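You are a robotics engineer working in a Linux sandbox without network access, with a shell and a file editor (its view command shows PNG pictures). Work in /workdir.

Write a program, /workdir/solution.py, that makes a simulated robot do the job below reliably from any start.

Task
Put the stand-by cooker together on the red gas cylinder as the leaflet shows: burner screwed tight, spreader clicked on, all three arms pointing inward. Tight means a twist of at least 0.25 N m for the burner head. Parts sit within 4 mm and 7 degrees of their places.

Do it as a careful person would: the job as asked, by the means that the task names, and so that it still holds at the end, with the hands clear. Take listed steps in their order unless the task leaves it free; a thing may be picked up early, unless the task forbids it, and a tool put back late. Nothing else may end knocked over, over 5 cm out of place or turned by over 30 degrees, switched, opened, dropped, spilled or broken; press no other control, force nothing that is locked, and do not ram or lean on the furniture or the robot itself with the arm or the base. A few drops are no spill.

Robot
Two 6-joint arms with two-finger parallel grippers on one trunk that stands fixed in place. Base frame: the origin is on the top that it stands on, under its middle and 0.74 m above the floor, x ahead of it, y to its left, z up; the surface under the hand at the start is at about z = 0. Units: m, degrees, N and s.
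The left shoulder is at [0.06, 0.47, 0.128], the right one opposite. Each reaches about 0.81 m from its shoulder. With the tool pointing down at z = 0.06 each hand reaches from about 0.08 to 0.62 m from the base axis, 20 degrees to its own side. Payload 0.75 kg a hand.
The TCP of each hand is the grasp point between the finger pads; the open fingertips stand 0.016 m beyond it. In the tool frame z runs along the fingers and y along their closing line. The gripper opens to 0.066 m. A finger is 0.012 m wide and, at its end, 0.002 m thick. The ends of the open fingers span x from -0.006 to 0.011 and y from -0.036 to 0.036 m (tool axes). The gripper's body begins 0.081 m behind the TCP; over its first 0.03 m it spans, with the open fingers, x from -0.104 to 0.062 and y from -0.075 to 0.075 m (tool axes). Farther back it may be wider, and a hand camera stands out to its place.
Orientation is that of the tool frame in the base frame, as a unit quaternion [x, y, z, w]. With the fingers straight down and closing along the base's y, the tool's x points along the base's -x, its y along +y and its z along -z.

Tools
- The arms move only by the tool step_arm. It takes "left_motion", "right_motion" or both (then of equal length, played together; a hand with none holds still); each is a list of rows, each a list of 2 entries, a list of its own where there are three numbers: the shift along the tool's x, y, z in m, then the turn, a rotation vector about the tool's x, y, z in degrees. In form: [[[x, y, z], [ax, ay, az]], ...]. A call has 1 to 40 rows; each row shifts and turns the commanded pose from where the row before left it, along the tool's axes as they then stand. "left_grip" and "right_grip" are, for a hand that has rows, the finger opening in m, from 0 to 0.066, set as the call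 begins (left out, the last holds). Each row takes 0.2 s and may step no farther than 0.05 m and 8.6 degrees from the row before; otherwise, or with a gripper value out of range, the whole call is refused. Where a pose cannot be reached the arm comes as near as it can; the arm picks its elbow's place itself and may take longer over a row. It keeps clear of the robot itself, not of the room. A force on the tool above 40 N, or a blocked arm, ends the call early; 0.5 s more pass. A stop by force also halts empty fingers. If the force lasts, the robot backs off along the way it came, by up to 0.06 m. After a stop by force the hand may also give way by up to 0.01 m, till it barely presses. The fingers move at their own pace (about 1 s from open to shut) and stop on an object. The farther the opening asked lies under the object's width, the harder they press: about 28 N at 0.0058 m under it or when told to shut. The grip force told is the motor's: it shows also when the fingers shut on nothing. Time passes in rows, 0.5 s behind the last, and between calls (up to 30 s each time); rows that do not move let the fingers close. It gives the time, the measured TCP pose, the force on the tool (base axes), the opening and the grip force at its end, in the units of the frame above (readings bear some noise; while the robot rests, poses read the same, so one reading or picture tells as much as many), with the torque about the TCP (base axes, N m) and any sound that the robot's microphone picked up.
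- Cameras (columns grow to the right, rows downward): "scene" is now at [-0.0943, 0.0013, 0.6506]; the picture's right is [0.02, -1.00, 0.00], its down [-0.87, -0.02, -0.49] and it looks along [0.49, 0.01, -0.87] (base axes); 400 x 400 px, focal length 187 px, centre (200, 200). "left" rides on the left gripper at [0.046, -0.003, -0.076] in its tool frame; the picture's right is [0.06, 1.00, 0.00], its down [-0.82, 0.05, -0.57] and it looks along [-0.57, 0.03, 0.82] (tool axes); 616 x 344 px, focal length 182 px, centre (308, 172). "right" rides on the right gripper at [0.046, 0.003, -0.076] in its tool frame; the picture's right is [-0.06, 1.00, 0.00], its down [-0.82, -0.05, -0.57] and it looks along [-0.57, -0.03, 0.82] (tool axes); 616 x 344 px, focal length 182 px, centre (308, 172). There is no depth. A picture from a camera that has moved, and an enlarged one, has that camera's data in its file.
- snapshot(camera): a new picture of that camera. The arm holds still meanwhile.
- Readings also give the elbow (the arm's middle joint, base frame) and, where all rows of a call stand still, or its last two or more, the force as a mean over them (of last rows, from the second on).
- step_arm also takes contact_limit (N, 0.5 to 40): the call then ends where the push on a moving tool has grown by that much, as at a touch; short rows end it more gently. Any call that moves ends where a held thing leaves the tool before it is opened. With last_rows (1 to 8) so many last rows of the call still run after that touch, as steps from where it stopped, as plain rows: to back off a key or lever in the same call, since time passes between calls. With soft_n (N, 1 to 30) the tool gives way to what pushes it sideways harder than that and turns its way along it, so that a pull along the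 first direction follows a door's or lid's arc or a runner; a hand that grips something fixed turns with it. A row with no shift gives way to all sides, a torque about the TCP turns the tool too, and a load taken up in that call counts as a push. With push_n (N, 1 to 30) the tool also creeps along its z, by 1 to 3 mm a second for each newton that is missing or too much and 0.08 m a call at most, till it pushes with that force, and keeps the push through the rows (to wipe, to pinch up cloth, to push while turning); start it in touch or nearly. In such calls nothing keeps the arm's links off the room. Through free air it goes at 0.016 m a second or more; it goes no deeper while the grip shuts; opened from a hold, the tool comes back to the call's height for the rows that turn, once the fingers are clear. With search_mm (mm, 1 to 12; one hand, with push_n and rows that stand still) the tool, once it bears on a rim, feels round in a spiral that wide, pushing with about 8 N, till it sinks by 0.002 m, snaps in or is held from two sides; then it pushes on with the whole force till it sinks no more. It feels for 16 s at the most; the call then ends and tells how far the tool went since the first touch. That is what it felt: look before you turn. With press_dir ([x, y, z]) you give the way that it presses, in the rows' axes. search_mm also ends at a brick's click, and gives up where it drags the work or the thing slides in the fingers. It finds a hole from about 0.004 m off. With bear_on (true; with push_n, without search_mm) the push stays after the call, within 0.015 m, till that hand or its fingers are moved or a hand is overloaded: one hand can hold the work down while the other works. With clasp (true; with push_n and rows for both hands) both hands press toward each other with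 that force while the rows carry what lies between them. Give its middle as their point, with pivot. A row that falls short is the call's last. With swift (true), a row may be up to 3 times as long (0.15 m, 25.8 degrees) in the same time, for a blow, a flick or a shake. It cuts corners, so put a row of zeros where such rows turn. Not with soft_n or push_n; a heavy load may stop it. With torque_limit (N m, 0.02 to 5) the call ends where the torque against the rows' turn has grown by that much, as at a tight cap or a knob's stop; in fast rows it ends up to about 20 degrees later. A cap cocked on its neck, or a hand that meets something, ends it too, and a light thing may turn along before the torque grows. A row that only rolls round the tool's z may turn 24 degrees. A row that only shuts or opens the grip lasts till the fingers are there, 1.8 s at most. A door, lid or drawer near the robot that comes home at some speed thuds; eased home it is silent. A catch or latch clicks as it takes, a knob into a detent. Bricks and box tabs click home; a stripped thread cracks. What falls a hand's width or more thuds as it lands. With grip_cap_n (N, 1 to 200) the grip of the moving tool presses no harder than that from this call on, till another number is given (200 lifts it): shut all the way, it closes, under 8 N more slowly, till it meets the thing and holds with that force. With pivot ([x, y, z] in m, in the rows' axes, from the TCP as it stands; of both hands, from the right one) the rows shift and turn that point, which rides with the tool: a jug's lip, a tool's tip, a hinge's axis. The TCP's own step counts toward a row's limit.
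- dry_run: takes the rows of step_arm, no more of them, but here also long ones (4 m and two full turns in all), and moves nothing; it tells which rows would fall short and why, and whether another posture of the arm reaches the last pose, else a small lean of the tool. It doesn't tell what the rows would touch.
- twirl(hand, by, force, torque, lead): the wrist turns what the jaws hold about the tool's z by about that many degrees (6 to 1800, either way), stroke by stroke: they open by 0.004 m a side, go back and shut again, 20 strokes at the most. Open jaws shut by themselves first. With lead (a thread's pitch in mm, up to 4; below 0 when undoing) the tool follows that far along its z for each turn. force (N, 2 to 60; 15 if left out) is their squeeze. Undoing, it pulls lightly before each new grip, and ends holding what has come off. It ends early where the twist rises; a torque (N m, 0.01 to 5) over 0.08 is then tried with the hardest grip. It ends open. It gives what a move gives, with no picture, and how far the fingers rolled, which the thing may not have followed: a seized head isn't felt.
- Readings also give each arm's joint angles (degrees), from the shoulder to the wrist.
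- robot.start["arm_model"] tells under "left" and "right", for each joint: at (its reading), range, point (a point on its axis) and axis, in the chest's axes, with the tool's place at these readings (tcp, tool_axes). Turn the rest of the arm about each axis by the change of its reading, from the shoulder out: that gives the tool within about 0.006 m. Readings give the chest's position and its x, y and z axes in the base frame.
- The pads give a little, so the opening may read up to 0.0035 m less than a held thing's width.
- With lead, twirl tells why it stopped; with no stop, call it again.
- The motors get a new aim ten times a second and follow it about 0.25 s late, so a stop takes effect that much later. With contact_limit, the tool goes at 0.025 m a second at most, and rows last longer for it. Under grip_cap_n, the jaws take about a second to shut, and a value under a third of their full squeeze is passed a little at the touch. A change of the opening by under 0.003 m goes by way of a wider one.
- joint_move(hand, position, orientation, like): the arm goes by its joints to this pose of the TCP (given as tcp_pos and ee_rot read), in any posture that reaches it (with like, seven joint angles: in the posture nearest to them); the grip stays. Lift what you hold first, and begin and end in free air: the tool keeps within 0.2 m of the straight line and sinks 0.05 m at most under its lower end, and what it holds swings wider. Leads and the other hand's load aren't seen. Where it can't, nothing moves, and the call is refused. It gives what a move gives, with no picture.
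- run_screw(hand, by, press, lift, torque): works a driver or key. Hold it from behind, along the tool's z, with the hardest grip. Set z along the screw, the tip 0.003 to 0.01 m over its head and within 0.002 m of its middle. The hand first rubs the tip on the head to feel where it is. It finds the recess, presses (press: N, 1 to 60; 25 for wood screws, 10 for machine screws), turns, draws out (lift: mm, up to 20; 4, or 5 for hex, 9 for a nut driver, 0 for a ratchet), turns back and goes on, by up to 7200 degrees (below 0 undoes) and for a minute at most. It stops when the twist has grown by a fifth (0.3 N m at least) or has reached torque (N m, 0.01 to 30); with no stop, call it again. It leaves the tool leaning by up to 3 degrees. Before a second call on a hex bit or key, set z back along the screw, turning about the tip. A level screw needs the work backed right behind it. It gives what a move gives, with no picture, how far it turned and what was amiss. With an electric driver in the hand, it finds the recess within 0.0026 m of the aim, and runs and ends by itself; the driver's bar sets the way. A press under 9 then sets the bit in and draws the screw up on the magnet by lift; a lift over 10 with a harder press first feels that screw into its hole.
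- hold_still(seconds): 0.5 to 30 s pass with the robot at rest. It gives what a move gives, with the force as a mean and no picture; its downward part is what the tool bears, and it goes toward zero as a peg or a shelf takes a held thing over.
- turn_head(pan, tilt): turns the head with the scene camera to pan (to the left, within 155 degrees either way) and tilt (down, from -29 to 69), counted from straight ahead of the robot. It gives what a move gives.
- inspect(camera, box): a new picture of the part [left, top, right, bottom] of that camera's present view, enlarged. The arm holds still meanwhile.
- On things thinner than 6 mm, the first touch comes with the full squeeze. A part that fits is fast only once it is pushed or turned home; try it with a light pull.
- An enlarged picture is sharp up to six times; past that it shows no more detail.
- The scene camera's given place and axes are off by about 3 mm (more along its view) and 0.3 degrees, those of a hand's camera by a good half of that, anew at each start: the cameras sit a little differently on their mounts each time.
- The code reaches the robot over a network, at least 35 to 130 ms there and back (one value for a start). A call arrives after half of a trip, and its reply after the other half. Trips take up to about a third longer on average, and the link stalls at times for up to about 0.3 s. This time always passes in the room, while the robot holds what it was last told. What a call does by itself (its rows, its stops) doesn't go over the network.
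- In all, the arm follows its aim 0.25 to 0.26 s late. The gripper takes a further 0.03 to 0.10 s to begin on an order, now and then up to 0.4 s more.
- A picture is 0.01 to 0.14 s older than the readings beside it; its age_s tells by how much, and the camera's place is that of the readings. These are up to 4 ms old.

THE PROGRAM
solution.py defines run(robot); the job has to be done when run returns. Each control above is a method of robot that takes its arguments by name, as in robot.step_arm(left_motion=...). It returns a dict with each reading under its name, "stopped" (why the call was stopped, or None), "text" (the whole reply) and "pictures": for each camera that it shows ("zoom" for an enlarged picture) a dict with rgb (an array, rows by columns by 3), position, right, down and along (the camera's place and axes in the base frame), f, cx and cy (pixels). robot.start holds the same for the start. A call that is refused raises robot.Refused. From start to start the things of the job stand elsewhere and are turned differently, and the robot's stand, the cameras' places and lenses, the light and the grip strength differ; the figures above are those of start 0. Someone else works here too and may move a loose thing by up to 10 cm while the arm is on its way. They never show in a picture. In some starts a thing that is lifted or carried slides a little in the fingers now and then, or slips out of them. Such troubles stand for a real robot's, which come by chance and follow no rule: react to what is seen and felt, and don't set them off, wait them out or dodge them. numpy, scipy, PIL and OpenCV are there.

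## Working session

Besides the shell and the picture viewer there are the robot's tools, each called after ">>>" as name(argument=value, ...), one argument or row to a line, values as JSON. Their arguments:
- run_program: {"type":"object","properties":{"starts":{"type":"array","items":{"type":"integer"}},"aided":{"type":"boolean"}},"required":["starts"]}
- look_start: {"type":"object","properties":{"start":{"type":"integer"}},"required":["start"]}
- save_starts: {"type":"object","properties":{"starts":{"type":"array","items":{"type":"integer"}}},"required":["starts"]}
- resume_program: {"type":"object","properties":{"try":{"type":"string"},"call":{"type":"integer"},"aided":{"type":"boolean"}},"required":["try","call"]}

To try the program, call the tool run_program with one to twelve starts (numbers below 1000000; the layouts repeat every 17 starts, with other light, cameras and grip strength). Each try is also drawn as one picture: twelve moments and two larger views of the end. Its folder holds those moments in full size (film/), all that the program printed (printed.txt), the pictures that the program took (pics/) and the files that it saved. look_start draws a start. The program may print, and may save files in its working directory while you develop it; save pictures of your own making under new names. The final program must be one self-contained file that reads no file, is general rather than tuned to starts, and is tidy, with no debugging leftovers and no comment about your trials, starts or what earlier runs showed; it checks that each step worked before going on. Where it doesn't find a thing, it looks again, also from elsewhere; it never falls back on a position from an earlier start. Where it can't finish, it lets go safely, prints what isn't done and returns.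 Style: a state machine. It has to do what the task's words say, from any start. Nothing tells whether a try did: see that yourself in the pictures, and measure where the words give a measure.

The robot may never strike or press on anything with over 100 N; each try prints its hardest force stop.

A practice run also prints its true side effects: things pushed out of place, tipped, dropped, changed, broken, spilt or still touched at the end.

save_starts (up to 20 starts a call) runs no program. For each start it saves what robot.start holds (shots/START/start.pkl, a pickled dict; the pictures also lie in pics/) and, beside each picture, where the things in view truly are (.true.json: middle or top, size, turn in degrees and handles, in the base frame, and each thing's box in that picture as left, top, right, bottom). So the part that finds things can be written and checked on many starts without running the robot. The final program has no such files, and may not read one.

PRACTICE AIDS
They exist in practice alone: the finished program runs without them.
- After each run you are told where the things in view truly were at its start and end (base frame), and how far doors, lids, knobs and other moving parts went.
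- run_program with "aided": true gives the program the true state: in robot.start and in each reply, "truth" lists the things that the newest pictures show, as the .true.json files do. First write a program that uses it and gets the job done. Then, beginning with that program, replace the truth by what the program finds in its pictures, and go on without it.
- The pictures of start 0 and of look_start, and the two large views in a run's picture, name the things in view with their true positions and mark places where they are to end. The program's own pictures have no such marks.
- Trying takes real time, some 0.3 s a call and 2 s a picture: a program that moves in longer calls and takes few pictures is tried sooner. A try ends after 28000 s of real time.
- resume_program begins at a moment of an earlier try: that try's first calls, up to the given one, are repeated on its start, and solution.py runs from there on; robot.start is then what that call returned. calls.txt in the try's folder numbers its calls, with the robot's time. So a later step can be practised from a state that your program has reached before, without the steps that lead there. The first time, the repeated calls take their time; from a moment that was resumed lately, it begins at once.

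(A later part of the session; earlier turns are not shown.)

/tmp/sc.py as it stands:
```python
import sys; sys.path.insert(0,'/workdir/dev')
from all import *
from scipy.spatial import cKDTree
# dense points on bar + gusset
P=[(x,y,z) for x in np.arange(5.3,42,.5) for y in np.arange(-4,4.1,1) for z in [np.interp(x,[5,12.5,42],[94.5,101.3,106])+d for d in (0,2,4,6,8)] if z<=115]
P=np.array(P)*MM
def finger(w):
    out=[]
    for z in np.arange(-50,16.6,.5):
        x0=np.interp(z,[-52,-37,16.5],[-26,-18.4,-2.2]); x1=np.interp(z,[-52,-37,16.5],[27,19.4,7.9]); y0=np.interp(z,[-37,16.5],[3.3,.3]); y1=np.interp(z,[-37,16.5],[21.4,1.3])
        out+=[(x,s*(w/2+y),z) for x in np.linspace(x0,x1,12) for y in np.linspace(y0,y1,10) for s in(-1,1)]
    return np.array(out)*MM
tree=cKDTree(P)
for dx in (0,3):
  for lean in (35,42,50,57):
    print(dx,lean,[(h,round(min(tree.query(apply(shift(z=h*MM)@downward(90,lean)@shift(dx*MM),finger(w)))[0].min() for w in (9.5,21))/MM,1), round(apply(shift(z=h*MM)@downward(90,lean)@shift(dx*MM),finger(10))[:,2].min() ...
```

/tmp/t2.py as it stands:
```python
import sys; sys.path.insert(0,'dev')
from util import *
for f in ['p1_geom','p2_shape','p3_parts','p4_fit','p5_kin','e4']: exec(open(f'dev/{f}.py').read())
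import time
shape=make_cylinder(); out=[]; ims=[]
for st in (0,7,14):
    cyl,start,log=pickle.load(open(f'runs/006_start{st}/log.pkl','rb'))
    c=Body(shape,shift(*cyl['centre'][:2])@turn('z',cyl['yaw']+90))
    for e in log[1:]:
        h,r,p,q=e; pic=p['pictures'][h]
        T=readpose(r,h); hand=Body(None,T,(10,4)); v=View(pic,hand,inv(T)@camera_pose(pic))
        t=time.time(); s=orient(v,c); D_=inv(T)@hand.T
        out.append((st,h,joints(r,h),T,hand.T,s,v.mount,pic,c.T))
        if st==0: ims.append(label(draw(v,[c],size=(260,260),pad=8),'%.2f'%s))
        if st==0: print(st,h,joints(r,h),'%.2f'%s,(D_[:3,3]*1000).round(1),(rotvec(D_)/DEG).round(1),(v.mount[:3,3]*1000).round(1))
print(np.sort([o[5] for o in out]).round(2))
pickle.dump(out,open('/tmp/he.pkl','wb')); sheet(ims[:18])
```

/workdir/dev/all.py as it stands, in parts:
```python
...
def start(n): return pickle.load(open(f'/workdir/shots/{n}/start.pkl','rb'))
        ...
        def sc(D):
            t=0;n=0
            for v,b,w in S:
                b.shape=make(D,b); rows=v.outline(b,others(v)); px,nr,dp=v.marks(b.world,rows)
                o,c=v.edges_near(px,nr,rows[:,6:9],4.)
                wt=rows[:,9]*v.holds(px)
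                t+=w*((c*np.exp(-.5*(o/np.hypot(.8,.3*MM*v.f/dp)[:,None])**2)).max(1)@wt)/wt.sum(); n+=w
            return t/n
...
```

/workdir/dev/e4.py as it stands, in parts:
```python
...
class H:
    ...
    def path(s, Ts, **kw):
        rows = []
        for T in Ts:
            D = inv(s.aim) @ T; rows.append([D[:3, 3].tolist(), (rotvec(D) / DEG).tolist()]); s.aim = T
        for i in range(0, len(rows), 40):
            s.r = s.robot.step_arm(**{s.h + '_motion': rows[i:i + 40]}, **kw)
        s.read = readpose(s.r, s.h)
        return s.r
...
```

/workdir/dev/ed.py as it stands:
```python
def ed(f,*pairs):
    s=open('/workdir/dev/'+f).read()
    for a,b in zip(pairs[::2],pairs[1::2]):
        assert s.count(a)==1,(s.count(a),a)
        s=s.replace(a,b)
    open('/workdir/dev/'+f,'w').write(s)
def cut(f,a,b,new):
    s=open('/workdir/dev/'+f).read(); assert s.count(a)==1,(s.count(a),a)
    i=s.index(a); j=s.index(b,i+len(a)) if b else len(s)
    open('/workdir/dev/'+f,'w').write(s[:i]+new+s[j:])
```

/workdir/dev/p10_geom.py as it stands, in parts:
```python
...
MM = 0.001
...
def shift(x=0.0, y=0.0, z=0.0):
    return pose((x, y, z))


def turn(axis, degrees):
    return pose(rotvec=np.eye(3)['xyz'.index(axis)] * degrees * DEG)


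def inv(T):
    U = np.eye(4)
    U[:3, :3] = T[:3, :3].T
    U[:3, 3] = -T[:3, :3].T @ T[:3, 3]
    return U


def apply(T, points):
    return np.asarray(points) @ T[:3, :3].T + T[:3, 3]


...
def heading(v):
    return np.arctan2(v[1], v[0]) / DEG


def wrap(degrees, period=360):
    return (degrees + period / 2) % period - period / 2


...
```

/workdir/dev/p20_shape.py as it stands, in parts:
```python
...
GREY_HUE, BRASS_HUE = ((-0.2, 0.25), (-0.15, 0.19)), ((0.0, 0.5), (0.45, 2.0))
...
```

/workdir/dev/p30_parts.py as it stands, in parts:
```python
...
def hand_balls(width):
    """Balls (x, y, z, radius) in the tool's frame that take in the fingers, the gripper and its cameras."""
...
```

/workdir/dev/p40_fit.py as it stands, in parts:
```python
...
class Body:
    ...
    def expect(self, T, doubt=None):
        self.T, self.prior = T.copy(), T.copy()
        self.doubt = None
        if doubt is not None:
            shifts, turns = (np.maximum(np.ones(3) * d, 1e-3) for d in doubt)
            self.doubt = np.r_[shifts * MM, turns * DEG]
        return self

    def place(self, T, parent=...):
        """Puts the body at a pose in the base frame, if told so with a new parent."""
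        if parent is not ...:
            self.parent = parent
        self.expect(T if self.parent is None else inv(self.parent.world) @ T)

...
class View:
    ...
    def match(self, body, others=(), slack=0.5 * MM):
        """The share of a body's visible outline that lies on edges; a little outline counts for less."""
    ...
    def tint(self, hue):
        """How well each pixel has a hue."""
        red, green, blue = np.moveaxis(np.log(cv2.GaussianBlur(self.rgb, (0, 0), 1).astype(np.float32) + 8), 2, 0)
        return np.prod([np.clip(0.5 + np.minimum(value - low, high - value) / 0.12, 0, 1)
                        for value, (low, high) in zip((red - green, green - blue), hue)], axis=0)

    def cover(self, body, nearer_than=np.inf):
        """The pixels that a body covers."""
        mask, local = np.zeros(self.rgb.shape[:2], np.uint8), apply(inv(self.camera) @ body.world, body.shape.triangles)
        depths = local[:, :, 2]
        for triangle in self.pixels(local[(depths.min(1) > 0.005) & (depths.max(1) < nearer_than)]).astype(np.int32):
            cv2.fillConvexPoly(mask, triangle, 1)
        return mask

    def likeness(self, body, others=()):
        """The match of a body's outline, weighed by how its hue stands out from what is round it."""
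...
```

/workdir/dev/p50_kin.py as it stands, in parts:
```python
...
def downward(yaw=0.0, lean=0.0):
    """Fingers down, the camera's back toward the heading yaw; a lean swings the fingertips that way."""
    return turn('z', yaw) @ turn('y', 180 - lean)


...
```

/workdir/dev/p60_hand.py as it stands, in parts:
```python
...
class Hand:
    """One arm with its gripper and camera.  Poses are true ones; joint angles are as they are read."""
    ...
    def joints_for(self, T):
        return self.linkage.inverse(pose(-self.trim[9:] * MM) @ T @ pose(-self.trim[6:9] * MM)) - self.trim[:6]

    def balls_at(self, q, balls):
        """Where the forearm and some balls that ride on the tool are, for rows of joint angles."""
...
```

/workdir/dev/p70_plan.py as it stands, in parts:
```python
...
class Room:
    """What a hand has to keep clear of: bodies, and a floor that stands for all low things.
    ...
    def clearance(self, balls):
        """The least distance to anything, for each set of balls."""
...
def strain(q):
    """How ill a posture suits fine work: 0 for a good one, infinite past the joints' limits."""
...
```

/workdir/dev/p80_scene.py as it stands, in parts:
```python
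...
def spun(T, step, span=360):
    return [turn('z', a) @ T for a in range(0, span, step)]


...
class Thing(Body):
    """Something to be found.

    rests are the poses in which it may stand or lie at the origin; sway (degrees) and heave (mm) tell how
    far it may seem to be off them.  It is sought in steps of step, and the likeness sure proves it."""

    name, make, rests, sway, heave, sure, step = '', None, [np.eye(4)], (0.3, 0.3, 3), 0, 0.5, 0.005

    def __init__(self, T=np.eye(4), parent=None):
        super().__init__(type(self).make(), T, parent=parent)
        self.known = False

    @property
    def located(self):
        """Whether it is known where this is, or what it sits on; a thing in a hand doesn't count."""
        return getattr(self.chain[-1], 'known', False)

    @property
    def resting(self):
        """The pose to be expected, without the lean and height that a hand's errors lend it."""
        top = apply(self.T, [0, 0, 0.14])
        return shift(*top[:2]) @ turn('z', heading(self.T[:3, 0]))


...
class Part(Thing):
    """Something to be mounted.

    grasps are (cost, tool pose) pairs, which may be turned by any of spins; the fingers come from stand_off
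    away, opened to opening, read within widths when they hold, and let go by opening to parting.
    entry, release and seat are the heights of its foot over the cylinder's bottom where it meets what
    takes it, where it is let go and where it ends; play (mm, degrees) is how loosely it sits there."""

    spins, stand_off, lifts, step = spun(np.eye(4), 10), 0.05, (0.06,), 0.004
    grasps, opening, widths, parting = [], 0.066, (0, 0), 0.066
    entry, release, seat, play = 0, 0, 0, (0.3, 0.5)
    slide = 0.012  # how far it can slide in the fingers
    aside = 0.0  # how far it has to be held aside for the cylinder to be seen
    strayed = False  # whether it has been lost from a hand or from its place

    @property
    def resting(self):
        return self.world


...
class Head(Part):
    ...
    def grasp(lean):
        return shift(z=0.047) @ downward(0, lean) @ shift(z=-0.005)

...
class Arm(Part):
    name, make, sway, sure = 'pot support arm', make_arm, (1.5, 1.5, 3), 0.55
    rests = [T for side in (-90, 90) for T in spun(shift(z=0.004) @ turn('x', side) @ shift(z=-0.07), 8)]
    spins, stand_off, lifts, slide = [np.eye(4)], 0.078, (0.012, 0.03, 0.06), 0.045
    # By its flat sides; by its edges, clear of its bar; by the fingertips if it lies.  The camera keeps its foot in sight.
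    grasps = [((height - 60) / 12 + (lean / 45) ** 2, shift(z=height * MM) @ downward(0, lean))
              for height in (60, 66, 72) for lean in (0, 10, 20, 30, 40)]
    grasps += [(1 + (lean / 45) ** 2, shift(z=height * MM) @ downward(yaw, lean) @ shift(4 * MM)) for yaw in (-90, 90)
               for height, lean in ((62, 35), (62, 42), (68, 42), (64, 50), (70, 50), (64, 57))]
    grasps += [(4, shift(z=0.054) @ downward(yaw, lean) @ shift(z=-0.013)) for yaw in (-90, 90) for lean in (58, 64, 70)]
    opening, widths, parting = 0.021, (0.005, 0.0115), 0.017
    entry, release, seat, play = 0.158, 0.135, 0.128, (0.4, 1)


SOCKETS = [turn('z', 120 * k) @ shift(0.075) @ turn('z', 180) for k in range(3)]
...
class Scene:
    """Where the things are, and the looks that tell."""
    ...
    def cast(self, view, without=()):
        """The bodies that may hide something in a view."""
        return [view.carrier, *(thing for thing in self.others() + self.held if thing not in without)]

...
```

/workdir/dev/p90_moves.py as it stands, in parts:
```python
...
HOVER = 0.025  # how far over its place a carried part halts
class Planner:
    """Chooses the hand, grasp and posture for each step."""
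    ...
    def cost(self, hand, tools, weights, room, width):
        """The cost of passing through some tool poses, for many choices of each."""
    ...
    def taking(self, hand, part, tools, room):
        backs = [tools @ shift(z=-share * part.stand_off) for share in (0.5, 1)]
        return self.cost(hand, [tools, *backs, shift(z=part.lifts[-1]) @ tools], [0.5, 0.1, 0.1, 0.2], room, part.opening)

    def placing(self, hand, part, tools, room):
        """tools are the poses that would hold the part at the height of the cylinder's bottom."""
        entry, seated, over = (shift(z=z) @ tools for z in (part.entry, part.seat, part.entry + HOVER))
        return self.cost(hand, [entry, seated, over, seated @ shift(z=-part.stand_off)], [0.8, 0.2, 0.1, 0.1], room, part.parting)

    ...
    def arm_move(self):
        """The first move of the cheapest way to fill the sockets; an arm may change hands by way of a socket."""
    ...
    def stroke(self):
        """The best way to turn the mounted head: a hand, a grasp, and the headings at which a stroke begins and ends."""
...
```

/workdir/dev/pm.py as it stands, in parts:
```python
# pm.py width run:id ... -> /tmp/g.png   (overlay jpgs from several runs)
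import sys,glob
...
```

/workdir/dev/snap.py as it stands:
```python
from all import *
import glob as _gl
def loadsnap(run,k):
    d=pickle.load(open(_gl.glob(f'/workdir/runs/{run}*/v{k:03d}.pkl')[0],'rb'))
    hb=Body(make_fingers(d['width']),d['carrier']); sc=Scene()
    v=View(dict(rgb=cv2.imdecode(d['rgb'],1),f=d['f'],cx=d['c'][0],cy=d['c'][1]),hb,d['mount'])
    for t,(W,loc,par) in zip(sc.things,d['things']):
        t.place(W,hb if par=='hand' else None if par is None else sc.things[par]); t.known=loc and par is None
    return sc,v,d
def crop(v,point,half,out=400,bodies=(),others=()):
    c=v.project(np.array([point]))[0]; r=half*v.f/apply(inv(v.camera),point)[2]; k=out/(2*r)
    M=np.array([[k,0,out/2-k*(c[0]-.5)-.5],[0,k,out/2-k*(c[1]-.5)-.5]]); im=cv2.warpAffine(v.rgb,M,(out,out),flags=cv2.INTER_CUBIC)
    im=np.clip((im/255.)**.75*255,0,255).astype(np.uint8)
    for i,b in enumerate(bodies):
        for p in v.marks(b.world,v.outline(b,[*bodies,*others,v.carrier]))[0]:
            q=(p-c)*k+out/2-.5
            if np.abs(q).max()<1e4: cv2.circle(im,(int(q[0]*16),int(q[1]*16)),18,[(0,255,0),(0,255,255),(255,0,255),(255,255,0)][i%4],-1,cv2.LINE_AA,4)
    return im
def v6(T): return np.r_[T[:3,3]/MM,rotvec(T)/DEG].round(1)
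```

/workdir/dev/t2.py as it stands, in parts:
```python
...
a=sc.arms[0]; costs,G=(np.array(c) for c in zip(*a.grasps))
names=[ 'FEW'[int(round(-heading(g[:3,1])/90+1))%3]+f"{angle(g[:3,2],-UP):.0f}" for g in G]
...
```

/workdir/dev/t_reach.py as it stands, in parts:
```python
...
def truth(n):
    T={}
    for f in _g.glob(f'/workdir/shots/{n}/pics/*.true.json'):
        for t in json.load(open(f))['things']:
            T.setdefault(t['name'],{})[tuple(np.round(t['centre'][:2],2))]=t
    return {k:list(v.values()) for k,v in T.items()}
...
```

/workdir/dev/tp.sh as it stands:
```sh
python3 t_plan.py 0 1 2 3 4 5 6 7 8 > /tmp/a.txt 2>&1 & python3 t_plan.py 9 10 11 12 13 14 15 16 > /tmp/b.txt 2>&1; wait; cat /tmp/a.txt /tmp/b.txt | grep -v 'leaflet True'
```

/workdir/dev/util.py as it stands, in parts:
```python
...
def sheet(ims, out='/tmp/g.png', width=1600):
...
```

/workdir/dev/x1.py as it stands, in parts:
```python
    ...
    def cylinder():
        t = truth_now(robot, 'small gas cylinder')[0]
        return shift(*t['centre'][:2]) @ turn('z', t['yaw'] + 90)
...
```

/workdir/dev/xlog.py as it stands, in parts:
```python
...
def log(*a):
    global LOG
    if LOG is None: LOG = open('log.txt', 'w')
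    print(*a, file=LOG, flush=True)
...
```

```bash
cd /workdir/dev; python3 - <<'E'
from ed import *
ed('p80_scene.py', """    grasps are (cost, tool pose) pairs, which may be turned by any of spins; the fingers come from stand_off
    away, opened to opening, read within widths when they hold, and let go by opening to parting.""",
"""    grasps are (cost, tool pose) pairs, which may be turned by any of spins; the fingers come opened to
    opening, read within widths when they hold, and let go by opening to parting.""",
"    spins, stand_off, lifts, step = spun(np.eye(4), 10), 0.05, (0.06,), 0.004\n", "    spins, lifts, step = spun(np.eye(4), 10), (0.06,), 0.004\n",
"    slide = 0.012  # how far", "    tall = 0.0  # how much farther than usual it reaches up between the fingers\n    slide = 0.012  # how far",
"""    @property
    def resting(self):
        return self.world
""", """    @property
    def resting(self):
        return self.world

    def backed(self, tools, share=1.0):
        \"\"\"Tool poses drawn back along the fingers till these are clear of the part, or by a share of that.\"\"\"
        tools, way = tools.copy(), tools[..., :3, 2]
        tools[..., :3, 3] -= share * way * (0.05 + self.tall * way[..., 2:] ** 4)
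        return tools
""",
"spins, stand_off, lifts, slide = [np.eye(4)], 0.078, (0.012, 0.03, 0.06), 0.045", "spins, lifts, tall, slide = [np.eye(4)], (0.012, 0.03, 0.06), 0.028, 0.045")
ed('p90_moves.py', """        backs = [tools @ shift(z=-share * part.stand_off) for share in (0.5, 1)]
        return self.cost(hand, [tools, *backs, shift(z=part.lifts[-1]) @ tools], [0.5, 0.1, 0.1, 0.2], room, part.opening)
""", """        stops = [tools, part.backed(tools, 0.5), part.backed(tools), shift(z=part.lifts[-1]) @ tools]
        return self.cost(hand, stops, [0.5, 0.1, 0.1, 0.2], room, part.opening)
""", "seated @ shift(z=-part.stand_off)]", "part.backed(seated)]")
E
cat > t_rand.py <<'E'
from t_plan import *
from t_reach import truth
import collections
dice=np.random.default_rng(int(sys.argv[1])); N=int(sys.argv[2]); bad=0
robot=types.SimpleNamespace(start=start(0)); hands=[Hand(robot,h) for h in('left','right')]
TT=[truth(n) for n in range(17)]
for it in range(N):
    T=TT[dice.integers(17)]; sc=Scene(); c=T['small gas cylinder'][0]; ho=T['arm holder'][0]
    d=dice.uniform(-.025,.025,2); cy=c['yaw']+90+dice.uniform(-12,12) if dice.random()<.8 else dice.uniform(0,120)
    sc.cylinder.expect(shift(*(c['centre'][:2]+d))@turn('z',cy))
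    sc.holder.expect(shift(*(ho['centre'][:2]+d+dice.uniform(-.015,.015,2)))@turn('z',ho['yaw']+180+dice.uniform(-10,10))@shift(-0.014))
    sc.leaflet.expect(shift(c['centre'][0]+d[0]+.25,c['centre'][1]))
    for t in sc.things[:3]: t.known=True
    for p in sc.parts[:3]: p.place(sc.cylinder.T@shift(z=p.seat),sc.cylinder); sc.mounted.append(p)
    P=Planner(sc,hands); o=[]
    try:
        P.stroke()
        for k in range(8):
            if len(sc.mounted)==6: break
            m=P.arm_move(); part=m.part; o.append(f"{m.hand.name[0]}{'FEW'[int(round(-heading(m.grasp[:3,1])/90+1))%3]}>{round(heading(m.place[:3,3])/120)%3}")
            part.place(sc.cylinder.T@m.place@shift(z=part.seat),sc.cylinder)
            if part not in sc.mounted: sc.mounted.append(part)
    except Setback as e:
        bad+=1; print('cyl',sc.cylinder.T[:2,3].round(3),round(wrap(cy,120)),'holder',sc.holder.T[:2,3].round(3),round(heading(sc.holder.T[:3,0])),' '.join(o),str(e)[8:22],flush=True)
print('bad',bad,'of',N)
E
cat all.py; bash tp.sh | sed -E 's/ \[[^]]*\]//g; s/lsh.*TURN//' | grep -E '^(12|11|15|13) '; python3 - <<'E'
import sys; sys.path.insert(0,'/workdir/dev')
from t_reach import truth
print([(n,round((truth(n)['small gas cylinder'][0]['yaw']+90+60)%120-60), truth(n)['arm holder'][0]['yaw'], [round(v,2) for v in truth(n)['arm holder'][0]['centre'][:2]]) for n in range(17)])
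E
```

```text
import sys; sys.path.insert(0,'/workdir/dev')
from util import *
from util import grid as gridpic
import glob as _g
for _f in sorted(_g.glob('/workdir/dev/p[0-9]*_*.py')): exec(compile(open(_f).read(),_f,'exec'))
def readpose(r, h):
    T = np.eye(4); T[:3, :3] = Rotation.from_quat(r[h + '_ee_rot']).as_matrix(); T[:3, 3] = r[h + '_tcp_pos']; return T
def start(n): return pickle.load(open(f'/workdir/shots/{n}/start.pkl','rb'))
def tune(make,D,keys,S,sweeps=4,delta=0.5,others=lambda v:(),spreads=(1,.5)):
    for it in range(sweeps):
        for v,b,w in S: b.shape=make(D,b)
        for v,b,w in S: fit([(v,b)],others(v),spreads=spreads)
        def sc(D):
            t=0;n=0
            for v,b,w in S:
                b.shape=make(D,b); rows=v.outline(b,others(v)); px,nr,dp=v.marks(b.world,rows)
                o,c=v.edges_near(px,nr,rows[:,6:9],4.)
                wt=rows[:,9]*v.holds(px)
                t+=w*((c*np.exp(-.5*(o/np.hypot(.8,.3*MM*v.f/dp)[:,None])**2)).max(1)@wt)/wt.sum(); n+=w
            return t/n
        s0=sc(D)
        for k in keys:
            d=delta
            a,c=sc({**D,k:D[k]-d}),sc({**D,k:D[k]+d})
            den=a+c-2*s0
            x=np.clip((a-c)/(2*den),-2,2) if den<0 else 2*np.sign(c-a)
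            s1=sc({**D,k:D[k]+x*d})
            if s1>s0: D[k]+=x*d; s0=s1
        print(round(s0,4),{k:round(float(D[k]),2) for k in keys},flush=True)
    for v,b,w in S: b.shape=make(D,b)
11  l L0 320 e73 r-0 p92 lsp> L-10 rF0>2 L20 lF0*>1 L0 rF2>2 L20 lF2*>0 L0 rF1>2 L20 6s
12  l L0 320 e59 r-0 p97 lsp> L-10 rF0>2 L10 rE2>0 L42 no hand can take an arm to a free socket 2s
13  l L0 320 e65 r-0 p95 lsp> L10 rF0>2 L30 lF0*>1 L0 rE2>0 L58 rF1>2 L30 4s
15  l L0 320 e72 r-0 p92 lsp> L0 rF0>2 L10 lF0*>1 L0 rF2>2 L10 lF2*>0 L0 rF1>2 L10 6s
[(0, 4, -86.0, [0.27, -0.15]), (1, 28, -124.0, [0.2, -0.07]), (2, -9, -105.0, [0.35, -0.13]), (3, 0, -101.0, [0.28, -0.16]), (4, 8, -106.0, [0.37, -0.22]), (5, 1, -90.0, [0.36, -0.09]), (6, 4, -93.0, [0.36, -0.21]), (7, 9, -74.0, [0.28, -0.11]), (8, 9, -106.0, [0.34, -0.2]), (9, -8, -99.0, [0.4, -0.18]), (10, -8, -81.0, [0.34, -0.02]), (11, 1, -92.0, [0.31, -0.12]), (12, -13, -80.0, [0.26, -0.15]), (13, 0, -83.0, [0.36, -0.09]), (14, 12, -94.0, [0.31, -0.18]), (15, -1, -89.0, [0.18, -0.12]), (16, 0, -98.0, [0.34, -0.19])]
```

```bash
cd /workdir/dev; time (python3 t_rand.py 1 50 > /tmp/a.txt 2>&1 & python3 t_rand.py 2 50 > /tmp/b.txt 2>&1; wait); cat /tmp/a.txt /tmp/b.txt
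```

```text
cyl [0.327 0.028] -7 holder [ 0.42  -0.204] 75 rF>2 rE>0 can take an ar
bad 1 of 50
cyl [ 0.213 -0.025] 0 holder [ 0.357 -0.216] 72 rF>0 rF>2 can take an ar
cyl [0.313 0.011] -9 holder [ 0.415 -0.219] 90 rF>2 rE>0 can take an ar
cyl [0.241 0.02 ] -21 holder [ 0.265 -0.175] 96 rF>2 rE>0 can take an ar
cyl [0.292 0.038] -13 holder [ 0.379 -0.191] 86 rE>0 rF>2 can take an ar
bad 4 of 50
real	2m14.551s
user	3m49.520s
sys	0m9.081s
```

```bash
cd /workdir/dev; grep -n "stand_off" p*.py; cat t2.py | head -40
```

```text
p95_job.py:145:        self.travel(hand.joints_for(part.world @ grasp @ shift(z=-part.stand_off)), part.opening)
p95_job.py:147:        hand.line(part.world @ grasp @ shift(z=-part.stand_off), 0.012)
p95_job.py:194:                self.withdraw(part.parting, part.stand_off)
p95_job.py:292:        self.withdraw(part.parting, part.stand_off)
p95_job.py:337:                self.withdraw(head.opening, head.stand_off)
from t_plan import *
n=int(sys.argv[1])
robot=types.SimpleNamespace(start=start(n)); hands=[Hand(robot,h) for h in('left','right')]
sc=mkscene(n); P=Planner(sc,hands)
for p in (sc.shield,sc.head,sc.spreader): p.place(sc.cylinder.T@shift(z=p.seat),sc.cylinder)
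print('cyl',sc.cylinder.T[:2,3],heading(sc.cylinder.T[:3,0]),'holder',sc.holder.T[:2,3],heading(sc.holder.T[:3,0]))
a=sc.arms[0]; costs,G=(np.array(c) for c in zip(*a.grasps))
names=[ 'FEW'[int(round(-heading(g[:3,1])/90+1))%3]+f"{angle(g[:3,2],-UP):.0f}" for g in G]
fixed=[sc.stand]+[t for t in sc.others() if t not in sc.arms]
def row(c):
    d={}
    for nm,x in zip(names,c): d[nm]=min(d.get(nm,np.inf),x)
    return ' '.join(f'{k}:{x:.0f}' for k,x in d.items() if np.isfinite(x))
for h in hands:
    for lab,room in (('free',Room([],-1)),('room',Room(fixed,-.003))):
        for k,arm in enumerate(sc.arms): print(h.name,lab,'arm',k,row(P.taking(h,a,arm.world@G,room)))
        for k,T in enumerate(SOCKETS): print(h.name,lab,'sock',k,row(P.placing(h,a,sc.cylinder.T@T@G,room)))
print('----')
room=Room(fixed,-.003)
for h,k,nm in ((hands[0],2,'E35'),(hands[0],2,'E42'),(hands[0],2,'E64'),(hands[1],1,'W42'),(hands[1],1,'W57'),(hands[1],1,'W70')):
    g=G[names.index(nm)]; t=sc.cylinder.T@SOCKETS[k]@shift(z=a.seat)@g
    for lab,T in (('at',t),('back',t@shift(z=-.078)),('up',shift(z=.06)@t)):
        q=h.joints_for(T); B=h.balls_at(q,hand_balls(.028))
        cl=[(round(Room([b],-1).clearance(B)*1000),getattr(b,'name','stand')) for b in fixed]
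        b=min(cl); bb=[x for x in fixed if getattr(x,'name','stand')==b[1]]
        per=np.array([Room(bb,-1).clearance(x[None]) for x in B])
        print(h.name,k,nm,lab,q.round(),strain(q).round(1),b,per.argmin(),len(B))
```

```bash
cd /workdir/dev; python3 - <<'E'
s=open('t2.py').read()
i=s.index("for h,k,nm in")
s=s[:i]+'''for h,k,nm in ((hands[0],0,'E35'),(hands[0],0,'E42'),(hands[0],0,'E50'),(hands[1],1,'W35'),(hands[1],1,'W42'),(hands[1],1,'W50'),(hands[1],1,'W70'),(hands[0],2,'E42')):
    g=G[names.index(nm)]; t=sc.cylinder.T@SOCKETS[k]@shift(z=a.seat)@g
    for lab,T in (('at',t),('back',a.backed(t)),('up',shift(z=.06)@t)):
        q=h.joints_for(T); B=h.balls_at(q,hand_balls(.021))
        cl=[(round(Room([b],-1).clearance(B)*1000),getattr(b,'name','stand')) for b in fixed]
        b=min(cl); bb=[x for x in fixed if getattr(x,'name','stand')==b[1]]
        per=np.array([Room(bb,-1).clearance(x[None]) for x in B])
        print(h.name,k,nm,lab,q.round(),strain(q).round(1),b,per.argmin(),len(B))
'''
open('t2.py','w').write(s)
E
python3 t2.py 12
```

```text
  leaflet True [0.492  0.0653] -1.0
cyl [0.248 0.035] -12.999999999999998 holder [ 0.2644 -0.1628] 100.0
left free arm 0 
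left free arm 1 
left free arm 2 
left free sock 0 W35:0 W42:0 W50:0 W57:0 W58:0 W64:0 W70:0
left free sock 1 F0:0 F10:0 F20:0 F30:0 F40:0 E35:0 E42:0 E50:0 E57:0 W35:0 W42:0 W50:0 W57:0 E58:0 E64:0 E70:0 W58:0 W64:0 W70:0
left free sock 2 E35:0 E42:0 E50:0 E57:0 E58:0 E64:0 E70:1
left room arm 0 
left room arm 1 
left room arm 2 
left room sock 0 W35:5 W42:5 W50:5 W58:4 W64:4 W70:5
left room sock 1 F0:0 F10:0 F20:1 F30:1 F40:2 E35:5 E42:5 E50:5 W35:5 W42:5 E58:4 E64:4 E70:4
left room sock 2 E35:5 E42:5 E50:5 E58:4 E64:5 E70:5
right free arm 0 F0:0 F10:0 F20:0 F30:0 F40:0 E35:0 E42:0 E50:0 E57:0 W35:0 W42:0 E58:0 E64:3
right free arm 1 F0:0 F10:0 F20:0 F30:0 F40:0 E35:0 E42:0 E50:0 E57:0 W35:0 W42:0 W50:0 W57:0 E58:0 E64:2
right free arm 2 F0:0 F10:0 F20:0 F30:0 F40:0 E35:0 E42:0 E50:0 E57:0 W35:0 W42:0 W50:0 W57:0 E58:0 E64:2 W58:0 W64:2
right free sock 0 E35:0 E42:0 E50:0 E57:1 E58:1 E64:3 E70:5
right free sock 1 W42:2 W50:1 W57:0 W58:0 W64:0 W70:0
right free sock 2 F0:0 F10:0 F20:0 F30:0 F40:0 W35:0 W42:0 W50:0 W57:0 W58:0 W64:0 W70:0
right room arm 0 F0:0 F10:0 F20:0 F30:0 F40:0 E35:3 E42:0 E50:0 E57:2 W35:3 W42:1 E58:2
right room arm 1 F0:0 F10:0 F20:0 F30:0 F40:0 E35:3 E42:0 E50:0 E57:2 W35:3 W42:0 W50:0 W57:2 E58:1 E64:2
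right room arm 2 F0:0 F10:0 F20:0 F30:0 F40:0 E35:3 E42:0 E50:0 E57:1 W35:3 W42:0 W50:0 W57:1 E58:1 E64:2 W58:1
right room sock 0 E35:5 E42:5 E50:5 E58:6 E64:7 E70:9
right room sock 1 
right room sock 2 F0:1 F10:0 F20:1 F30:1 F40:2 W35:5 W42:5 W50:5 W58:4 W64:4 W70:4
----
left 0 E35 at [  68.   59. -310.  -29.  136.  128.] inf (-68, 'cylinder') 91 107
left 0 E35 back [  69.   56. -652.  -29.  140.  128.] inf (-86, 'cylinder') 97 107
left 0 E35 up [  68.   54. -476.  -31.  140.  125.] inf (50, 'arm holder') 100 107
left 0 E42 at [  69.   60. -378.  -35.  139.  125.] inf (31, 'flame spreader') 23 107
left 0 E42 back [  70.   58. -716.  -36.  142.  125.] inf (-4, 'flame spreader') 47 107
left 0 E42 up [  69.   56. -533.  -39.  143.  120.] inf (-78, 'stand') 99 107
left 0 E50 at [  69.   62. -447.  -44.  143.  119.] inf (50, 'arm holder') 100 107
left 0 E50 back [  71.   60. -782.  -45.  145.  119.] inf (50, 'arm holder') 100 107
left 0 E50 up [  69.   58. -591.  -49.  146.  113.] inf (-141, 'arm holder') 99 107
right 1 W35 at [ 84.  43.  39. -32.  84.  67.] 2.2 (1, 'wind shield') 34 107
right 1 W35 back [ 88.  43.  29. -33.  95.  64.] 4.0 (12, 'stand') 101 107
right 1 W35 up [ 84.  51. -43. -33. 101.  56.] inf (50, 'arm holder') 100 107
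right 1 W42 at [ 86.  40.  47. -40.  79.  72.] 1.0 (1, 'wind shield') 34 107
right 1 W42 back [ 90.  37.  43. -40.  86.  71.] 1.4 (-5, 'stand') 100 107
right 1 W42 up [ 86.  45.  26. -39.  91.  62.] 4.7 (25, 'stand') 101 107
right 1 W50 at [ 88.  38.  54. -49.  74.  79.] 0.4 (1, 'wind shield') 34 107
right 1 W50 back [ 93.  35.  53. -49.  80.  79.] 0.4 (-25, 'stand') 100 107
right 1 W50 up [ 88.  39.  40. -47.  83.  70.] 1.9 (11, 'stand') 101 107
right 1 W70 at [ 93.  37.  68. -73.  72. 100.] 0.1 (-27, 'stand') 100 107
right 1 W70 back [ 98.  34.  70. -72.  77. 100.] 0.1 (-60, 'stand') 100 107
right 1 W70 up [ 93.  35.  60. -71.  75.  90.] 0.1 (-27, 'stand') 100 107
left 2 E42 at [ 85.  10.  95. -37.  47.  61.] 0.0 (1, 'wind shield') 35 107
left 2 E42 back [ 89.   3.  96. -36.  55.  60.] 0.0 (28, 'wind shield') 11 107
left 2 E42 up [ 85.   8.  86. -32.  57.  53.] 0.0 (38, 'flame spreader') 23 107
```

```bash
cd /workdir/dev; cat >> /tmp/sc.py <<'E'
print()
def shieldgap(pts):  # arm frame -> cylinder frame
    p=apply(SOCKETS[0]@shift(z=.128),pts)/MM; r=np.hypot(p[:,0],p[:,1]); z=p[:,2]-158
    return np.hypot(np.maximum(r-56,0),np.maximum(np.maximum(z-33,19-z),0)).min()
for lean in (35,42,50,57):
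  for dx in (4,7):
    o=[]
    for h in (62,65,68,71,74,77):
        G=shift(z=h*MM)@downward(90,lean)@shift(dx*MM)
        g=min(tree.query(apply(G,finger(w)))[0].min() for w in (9.5,19))/MM
        f=apply(inv(G),[0,0,-.006])/MM
        o.append(f"{h}: g{g:.1f} s{shieldgap(apply(G,finger(19))):.1f} a{np.degrees(np.arctan2(f[0]-46,f[2]+76)):.0f}")
    print(lean,dx,' | '.join(o))
E
python3 /tmp/sc.py | tail -8
```

```text
35 4 62: g3.9 s0.4 a-5 | 65: g2.9 s1.2 a-4 | 68: g2.0 s2.1 a-3 | 71: g1.1 s3.0 a-2 | 74: g0.3 s3.8 a-2 | 77: g0.2 s4.8 a-1
35 7 62: g6.7 s0.4 a-6 | 65: g5.7 s1.3 a-5 | 68: g4.8 s2.1 a-4 | 71: g3.8 s3.0 a-4 | 74: g2.9 s3.8 a-3 | 77: g2.0 s4.7 a-2
42 4 62: g7.6 s0.0 a-2 | 65: g6.4 s0.8 a-1 | 68: g5.1 s1.6 a-0 | 71: g3.9 s2.4 a1 | 74: g2.6 s3.2 a1 | 77: g1.4 s4.2 a2
42 7 62: g10.4 s0.0 a-3 | 65: g9.1 s0.8 a-2 | 68: g7.8 s1.6 a-2 | 71: g6.6 s2.3 a-1 | 74: g5.3 s3.1 a0 | 77: g4.1 s3.9 a1
50 4 62: g11.7 s0.0 a1 | 65: g10.1 s0.2 a2 | 68: g8.5 s0.9 a3 | 71: g6.8 s1.6 a4 | 74: g5.2 s2.3 a5 | 77: g3.7 s3.5 a6
50 7 62: g14.6 s0.0 a-0 | 65: g12.9 s0.2 a1 | 68: g11.3 s0.9 a2 | 71: g9.6 s1.6 a3 | 74: g8.0 s2.2 a4 | 77: g6.4 s3.0 a5
57 4 62: g15.2 s0.0 a4 | 65: g13.2 s0.0 a5 | 68: g11.3 s0.3 a6 | 71: g9.4 s0.9 a7 | 74: g7.5 s1.5 a8 | 77: g5.5 s2.8 a9
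57 7 62: g18.0 s0.0 a2 | 65: g16.1 s0.0 a3 | 68: g14.1 s0.3 a4 | 71: g12.2 s0.9 a6 | 74: g10.3 s1.4 a7 | 77: g8.4 s2.1 a8
```

```bash
cd /workdir/dev; python3 - <<'E'
from ed import *
ed('p80_scene.py', """downward(yaw, lean) @ shift(4 * MM)) for yaw in (-90, 90)
               for height, lean in ((62, 35), (62, 42), (68, 42), (64, 50), (70, 50), (64, 57))]""",
"""downward(yaw, lean) @ shift(7 * MM)) for yaw in (-90, 90)
               for height, lean in ((71, 35), (70, 42), (76, 42), (70, 50), (77, 50), (70, 57))]""")
ed('p90_moves.py', """        entry, seated, over = (shift(z=z) @ tools for z in (part.entry, part.seat, part.entry + HOVER))
        return self.cost(hand, [entry, seated, over, part.backed(seated)]""", """        entry, low, over = (shift(z=z) @ tools for z in (part.entry, part.release - MM, part.entry + HOVER))
        return self.cost(hand, [entry, low, over, part.backed(low)]""")
E
bash tp.sh | sed -E 's/ \[[^]]*\]//g; s/lsh.*TURN//'; time (python3 t_rand.py 1 50 > /tmp/a.txt 2>&1 & python3 t_rand.py 2 50 > /tmp/b.txt 2>&1; wait); cat /tmp/a.txt /tmp/b.txt
```

```text
0  l L0 320 e49 r-0 p101 lsp> L10 rF0>2 L10 rE2>0 L42 rW1>1 L42 3s
1  l L0 320 e73 r-0 p92 lsp> L0 lF2>1 L0 rW0>2 L50 rF1>0 L40 3s
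2  l L0 320 e64 r-0 p95 lsp> L10 rF0>2 L20 lE2>1 L50 rE1>0 L42 3s
3  l L16 140 e39 r-16 p100 lsp> L20 rE2>0 L42 rW0>1 L42 rF1>2 L10 3s
4  r L0 320 e62 r0 p96 lsp> L20 rF0>2 L10 rE2>0 L42 rW1>1 L42 3s
5  l L0 320 e58 r-0 p98 lsp> L10 rF0>2 L10 lE2>1 L50 rE1>0 L42 3s
6  r L0 320 e52 r0 p100 lsp> L20 rF0>2 L10 rE2>0 L42 rW1>1 L42 4s
7  l L0 320 e69 r-0 p93 lsp> L10 rF0>2 L10 lF0*>1 L0 rE2>0 L50 rF1>2 L10 6s
8  r L0 320 e39 r0 p105 lsp> L20 rE2>0 L42 rW0>1 L42 rF1>2 L0 3s
9  l L0 320 e43 r-0 p103 lsp> L10 rF0>2 L10 rE2>0 L42 rW1>1 L35 3s
10  l L0 320 e85 r-0 p89 lsp> L0 rF0>2 L40 lF2>0 L0 lE1>1 L42 5s
11  l L0 320 e73 r-0 p92 lsp> L-10 rF0>2 L20 lF0*>1 L0 rE2>0 L50 rF1>2 L20 4s
12  l L0 320 e59 r-0 p97 lsp> L-10 rF0>2 L10 rE2>0 L42 lE0*>1 L42 rF1>2 L10 4s
13  l L0 320 e65 r-0 p95 lsp> L10 rF0>2 L30 lF0*>1 L0 rE2>0 L57 rF1>2 L30 3s
14  l L0 320 e44 r-0 p103 lsp> L10 rF0>2 L10 rE2>0 L50 rW1>1 L42 3s
15  l L0 320 e72 r-0 p92 lsp> L0 rF0>2 L10 lF0*>1 L0 rE2>0 L42 rF1>2 L10 7s
16  l L0 320 e48 r-0 p101 lsp> L10 rF0>2 L10 rE2>0 L42 rW1>1 L42 4s
bad 0 of 50
cyl [ 0.213 -0.025] 0 holder [ 0.357 -0.216] 72 rF>2 rE>0 can take an ar
cyl [0.326 0.057] 32 holder [ 0.271 -0.159] 90 rF>2 rW>1 can take an ar
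bad 2 of 50
real	2m49.407s
user	5m6.515s
sys	0m12.521s
```

```bash
cd /workdir; for s in 204 205 206 207 208 214 216 219; do echo "-- $s $(grep -B1 -E '^  spot ' runs/030_start$s/log.txt | grep -v '^--' | head -12 | paste - - | sed -E 's/.*s \[\(([0-9.]+),.*spot ([a-z ]+) (True|False).*/\2:\1:\3/' | tr '\n' ' ')"; done; grep -E -A12 '== search|spot flame spreader False' runs/030_start214/log.txt | grep -v ' J ' | cut -c1-170 | head -30; echo; grep -h -B3 'sight ' runs/030_start*/log.txt | grep -E 'sweep 1x1083|sight' | paste - - | sed -E 's/.*s \[\(([0-9.]+),.*sight ([a-z ]+) \[.*/\2:\1/' | sort | awk -F: '{a[$1]=a[$1]" "$2} END{for(k in a) print k":"a[k]}' | cut -c1-260
```

```text
-- 204 leaflet:0.61:True cylinder:0.75:True arm holder:0.73:True wind shield:0.91:True burner head:0.87:True flame spreader:0.98:True 
-- 205 leaflet:0.66:True cylinder:0.7:True arm holder:0.73:True wind shield:0.88:True burner head:0.71:True flame spreader:0.96:True 
-- 206 leaflet:0.62:True cylinder:0.79:True arm holder:0.8:True wind shield:0.88:True burner head:0.58:True flame spreader:1.06:True 
-- 207 leaflet:0.62:True cylinder:0.78:True arm holder:0.73:True wind shield:0.74:True burner head:0.59:True flame spreader:0.91:True 
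-- 208 leaflet:0.61:True cylinder:0.75:True arm holder:0.75:True wind shield:0.66:True burner head:0.51:True flame spreader:1.03:True 
-- 214 leaflet:0.73:True cylinder:0.8:True arm holder:0.75:True wind shield:0.67:True burner head:0.82:True flame spreader:0.24:False 
-- 216 leaflet:0.62:True cylinder:0.77:True arm holder:0.72:True wind shield:0.75:True burner head:0.49:True flame spreader:0.97:True 
-- 219 leaflet:0.67:True cylinder:0.73:True arm holder:0.68:True wind shield:0.82:True burner head:0.68:True flame spreader:0.92:True 
  spot flame spreader False [0. 0. 0. 0. 0. 0.]
== calibrate #13 t=6 real=53
      #14 r step22 {'right_grip': 0.066} t=32 p=[316.   64.6 236.5] F=[-4.6 -6.9 -2.3] tw=0.08 r=-43.4 w=65.9  
      #16 r step7 {'right_grip': 0.066} t=34 p=[292.1  68.5 235.1] F=[4.6 8.5 1.5] tw=-0.02 r=-16.5 w=65.9  
      #18 r step7 {'right_grip': 0.066} t=36 p=[266.2  79.6 242.5] F=[-0.5 -4.9 -2. ] tw=-0.09 r=18.9 w=65.9  
      #20 r step7 {'right_grip': 0.066} t=38 p=[245.2  96.9 235.5] F=[-1.  -9.6 -2.7] tw=-0.06 r=44.6 w=65.9  
   orient 0.68 [-5.7  0.7 -3.9  2.9 -1.6 -0.8] v001
   orient 0.75 [ 0.   1.8  0.1  0.3  0.5 -0.5] v002
   orient 0.69 [ 0.   2.3  0.3  0.2  0.4 -0.5] v003
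--
== search #167 t=365 real=594
      #168 l join0  t=370 p=[319.9 173.  267.3] F=[-1.8  1.8  0.8] tw=0.03 r=-25.2 w=66.3  
      #169 l step16  t=374 p=[448.5 275.  218. ] F=[ 0.4 -0.2  3.3] tw=-0.07 r=36.3 w=66.3  
     sweep 1x46050 1.3s [(0.9, [480.0, 202.0, 4.0]), (0.88, [480.0, 203.0, 4.0]), (0.88, [480.0, 202.0, 4.0])]
     sweep 1x729 0.5s [(1.08, [477.0, 203.0, 4.0]), (0.91, [480.0, 202.0, 4.0]), (0.9, [477.0, 202.0, 4.0])]
  spot flame spreader True [477.  202.8   4.    1.3   2.9  -0. ]
== pick #171 t=374 real=605 left flame spreader grasp[  2.   0.  19.   0. 180.   0.] place[  0.   0.   0.   0.   0. 100.]
      #172 l step10 {'left_grip': 0.062} t=379 p=[482.3 203.8  71. ] F=[-8.   5.4 -0.8] tw=-0.05 r=7.0 w=61.9  
     sweep 1x1083 0.2s [(1.17, [478.0, 203.0, 2.0]), (1.17, [478.0, 203.0, 2.0]), (0.85, [472.0, 201.0, 18.0])]
  sight flame spreader [477.7 202.8   2.2   0.7   0.9  -0. ] moved [ 0.7  0.  -1.8] v046
      #174 l step5  t=381 p=[479.3 201.7  68.9] F=[ 9.6 -5.7 -0.6] tw=0.01 r=7.6 w=61.9  
--
  spot flame spreader False [318.1 172.9 216.   -0.3  -0.4 -10. ]
== calibrate #192 t=399 real=647
== choose #192 t=399 real=647
== search #192 t=399 real=647
      #193 l step14  t=412 p=[448.6 276.5 219.7] F=[-5.2  2.8 -1.1] tw=0.02 r=35.8 w=19.8  
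     sweep 1x46048 1.6s [(1.0, [473.0, 200.0, 4.0]), (0.73, [472.0, 201.0, 4.0]), (0.62, [473.0, 203.0, 4.0])]
     sweep 1x729 0.4s [(1.07, [472.0, 201.0, 4.0]), (0.87, [472.0, 200.0, 4.0]), (0.86, [473.0, 201.0, 4.0])]
  spot flame spreader True [472.2 200.5   4.    2.    3.2   0. ]

arm holder: 0.75 0.75 0.77 0.77 0.78 0.78 0.78 0.79 0.8 0.81 0.81 0.81 0.81 0.81 0.82 0.82 0.82 0.83 0.83 0.83 0.84
burner head: 0.1 0.25 0.37 0.42 0.71 0.71 0.71 0.71 0.75 0.76 0.81
flame spreader: 1.13 1.17 1.17 1.17 1.18 1.19
wind shield: 0.17 0.66 0.66 0.68 0.68 0.69 0.76 0.81 0.84
cylinder: 0.54 0.59 0.6 0.61 0.63 0.64 0.64 0.65 0.65 0.65 0.65 0.65 0.65 0.65 0.66 0.66 0.66 0.66 0.66 0.66 0.66 0.66 0.66 0.66 0.67 0.67 0.67 0.67 0.67 0.67 0.68 0.68 0.68 0.68 0.69 0.69 0.69 0.69 0.69 0.69 0.7 0.7 0.7 0.7 0.7 0.7 0.71 0.71 0.71 0.71 0.71 0.
```

```bash
cd /workdir/dev; grep -h -B1 'sight burner' ../runs/030_start20[67]/log.txt | cut -c1-150; cat > /tmp/q.py <<'E'
import sys; sys.path.insert(0,'/workdir/dev')
from snap import *
ims=[]
for run,k in (('030_start207',26),('030_start207',28),('030_start206',22),('030_start216',32),('030_start204',0),('030_start219',0),('030_start214',0),('030_start205',0)):
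    if not k: k=int(glob.glob(f'/workdir/runs/{run}/v*sight_burner*')[0].split('/')[-1][1:4])
    sc,v,d=loadsnap(run,k); h=sc.head; o=sc.cast(v,[h]); m=v.cover(h)>0
    L=np.log(cv2.GaussianBlur(v.rgb,(0,0),1).astype(np.float32)+8)[m]
    pc=lambda x:np.percentile(x,[10,50,90]).round(2)
    print(run,k,'match %.2f like %.2f'%(v.match(h,o),v.likeness(h,o)),'rg',pc(L[:,0]-L[:,1]),'gb',pc(L[:,1]-L[:,2]),'lum',pc(np.exp(L[:,1])-8))
    ims+=[cv2.resize(np.hstack([v.rgb,np.repeat((v.tint(GREY_HUE)*255).astype(np.uint8)[...,None],3,2)]),None,fx=.62,fy=.62)]
sheet(ims,'/tmp/g.png',1600)
E
python3 /tmp/q.py
```

```text
     sweep 1x1083 0.2s [(0.75, [457.0, 285.0, 19.0]), (0.75, [457.0, 285.0, 19.0]), (0.35, [458.0, 305.0, 11.0])]
  sight burner head [456.6 285.4  18.9 -58.5  61.7  75.3] moved [-3.1 -4.8  7.1] v022
--
     sweep 1x1083 0.3s [(0.71, [491.0, 192.0, 21.0]), (0.71, [491.0, 192.0, 21.0]), (0.25, [501.0, 192.0, 23.0])]
  sight burner head [490.9 191.6  20.9 -53.4  64.9  67.2] moved [-0.6 -3.   6.1] v026
--
     sweep 1x1083 0.3s [(0.71, [490.0, 191.0, 21.0]), (0.29, [515.0, 201.0, 4.0]), (0.24, [514.0, 192.0, -7.0])]
  sight burner head [490.4 191.5  20.7 -53.2  65.2  67. ] moved [-10.2  -6.9  15.5] v028
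--
     sweep 1x1083 0.3s [(0.37, [489.0, 187.0, 7.0]), (0.25, [505.0, 197.0, 12.0]), (0.23, [516.0, 199.0, -3.0])]
  sight burner head [489.4 186.6   7.  -50.2  66.   65.2] moved [ -8.8 -10.8  -0.6] v029
--
     sweep 1x1083 0.3s [(0.42, [489.0, 183.0, 7.0]), (0.25, [516.0, 200.0, -1.0]), (0.19, [516.0, 196.0, -3.0])]
  sight burner head [489.  183.    7.  -53.2  68.9  64.3] moved [-14.1 -14.2   4.4] v030
030_start207 26 match 0.63 like 0.71 rg [0.06 0.09 0.2 ] gb [0.   0.07 0.12] lum [37. 62. 91.]
030_start207 28 match 0.61 like 0.71 rg [0.06 0.09 0.23] gb [0.   0.08 0.13] lum [31. 57. 85.]
030_start206 22 match 0.65 like 0.75 rg [0.05 0.08 0.17] gb [0.02 0.09 0.14] lum [ 51.  67. 105.]
030_start216 32 match 0.16 like 0.18 rg [0.01 0.05 0.18] gb [0.02 0.05 0.24] lum [ 40.  64. 100.]
030_start204 24 match 0.63 like 0.71 rg [0.   0.01 0.14] gb [-0.01  0.    0.16] lum [35. 62. 72.]
030_start219 22 match 0.60 like 0.71 rg [0.04 0.05 0.17] gb [0.01 0.03 0.16] lum [37. 66. 69.]
030_start214 25 match 0.64 like 0.76 rg [0.02 0.03 0.15] gb [0.04 0.06 0.21] lum [46. 83. 88.]
030_start205 22 match 0.67 like 0.81 rg [0.01 0.02 0.13] gb [0.02 0.04 0.21] lum [59. 79. 83.]
```

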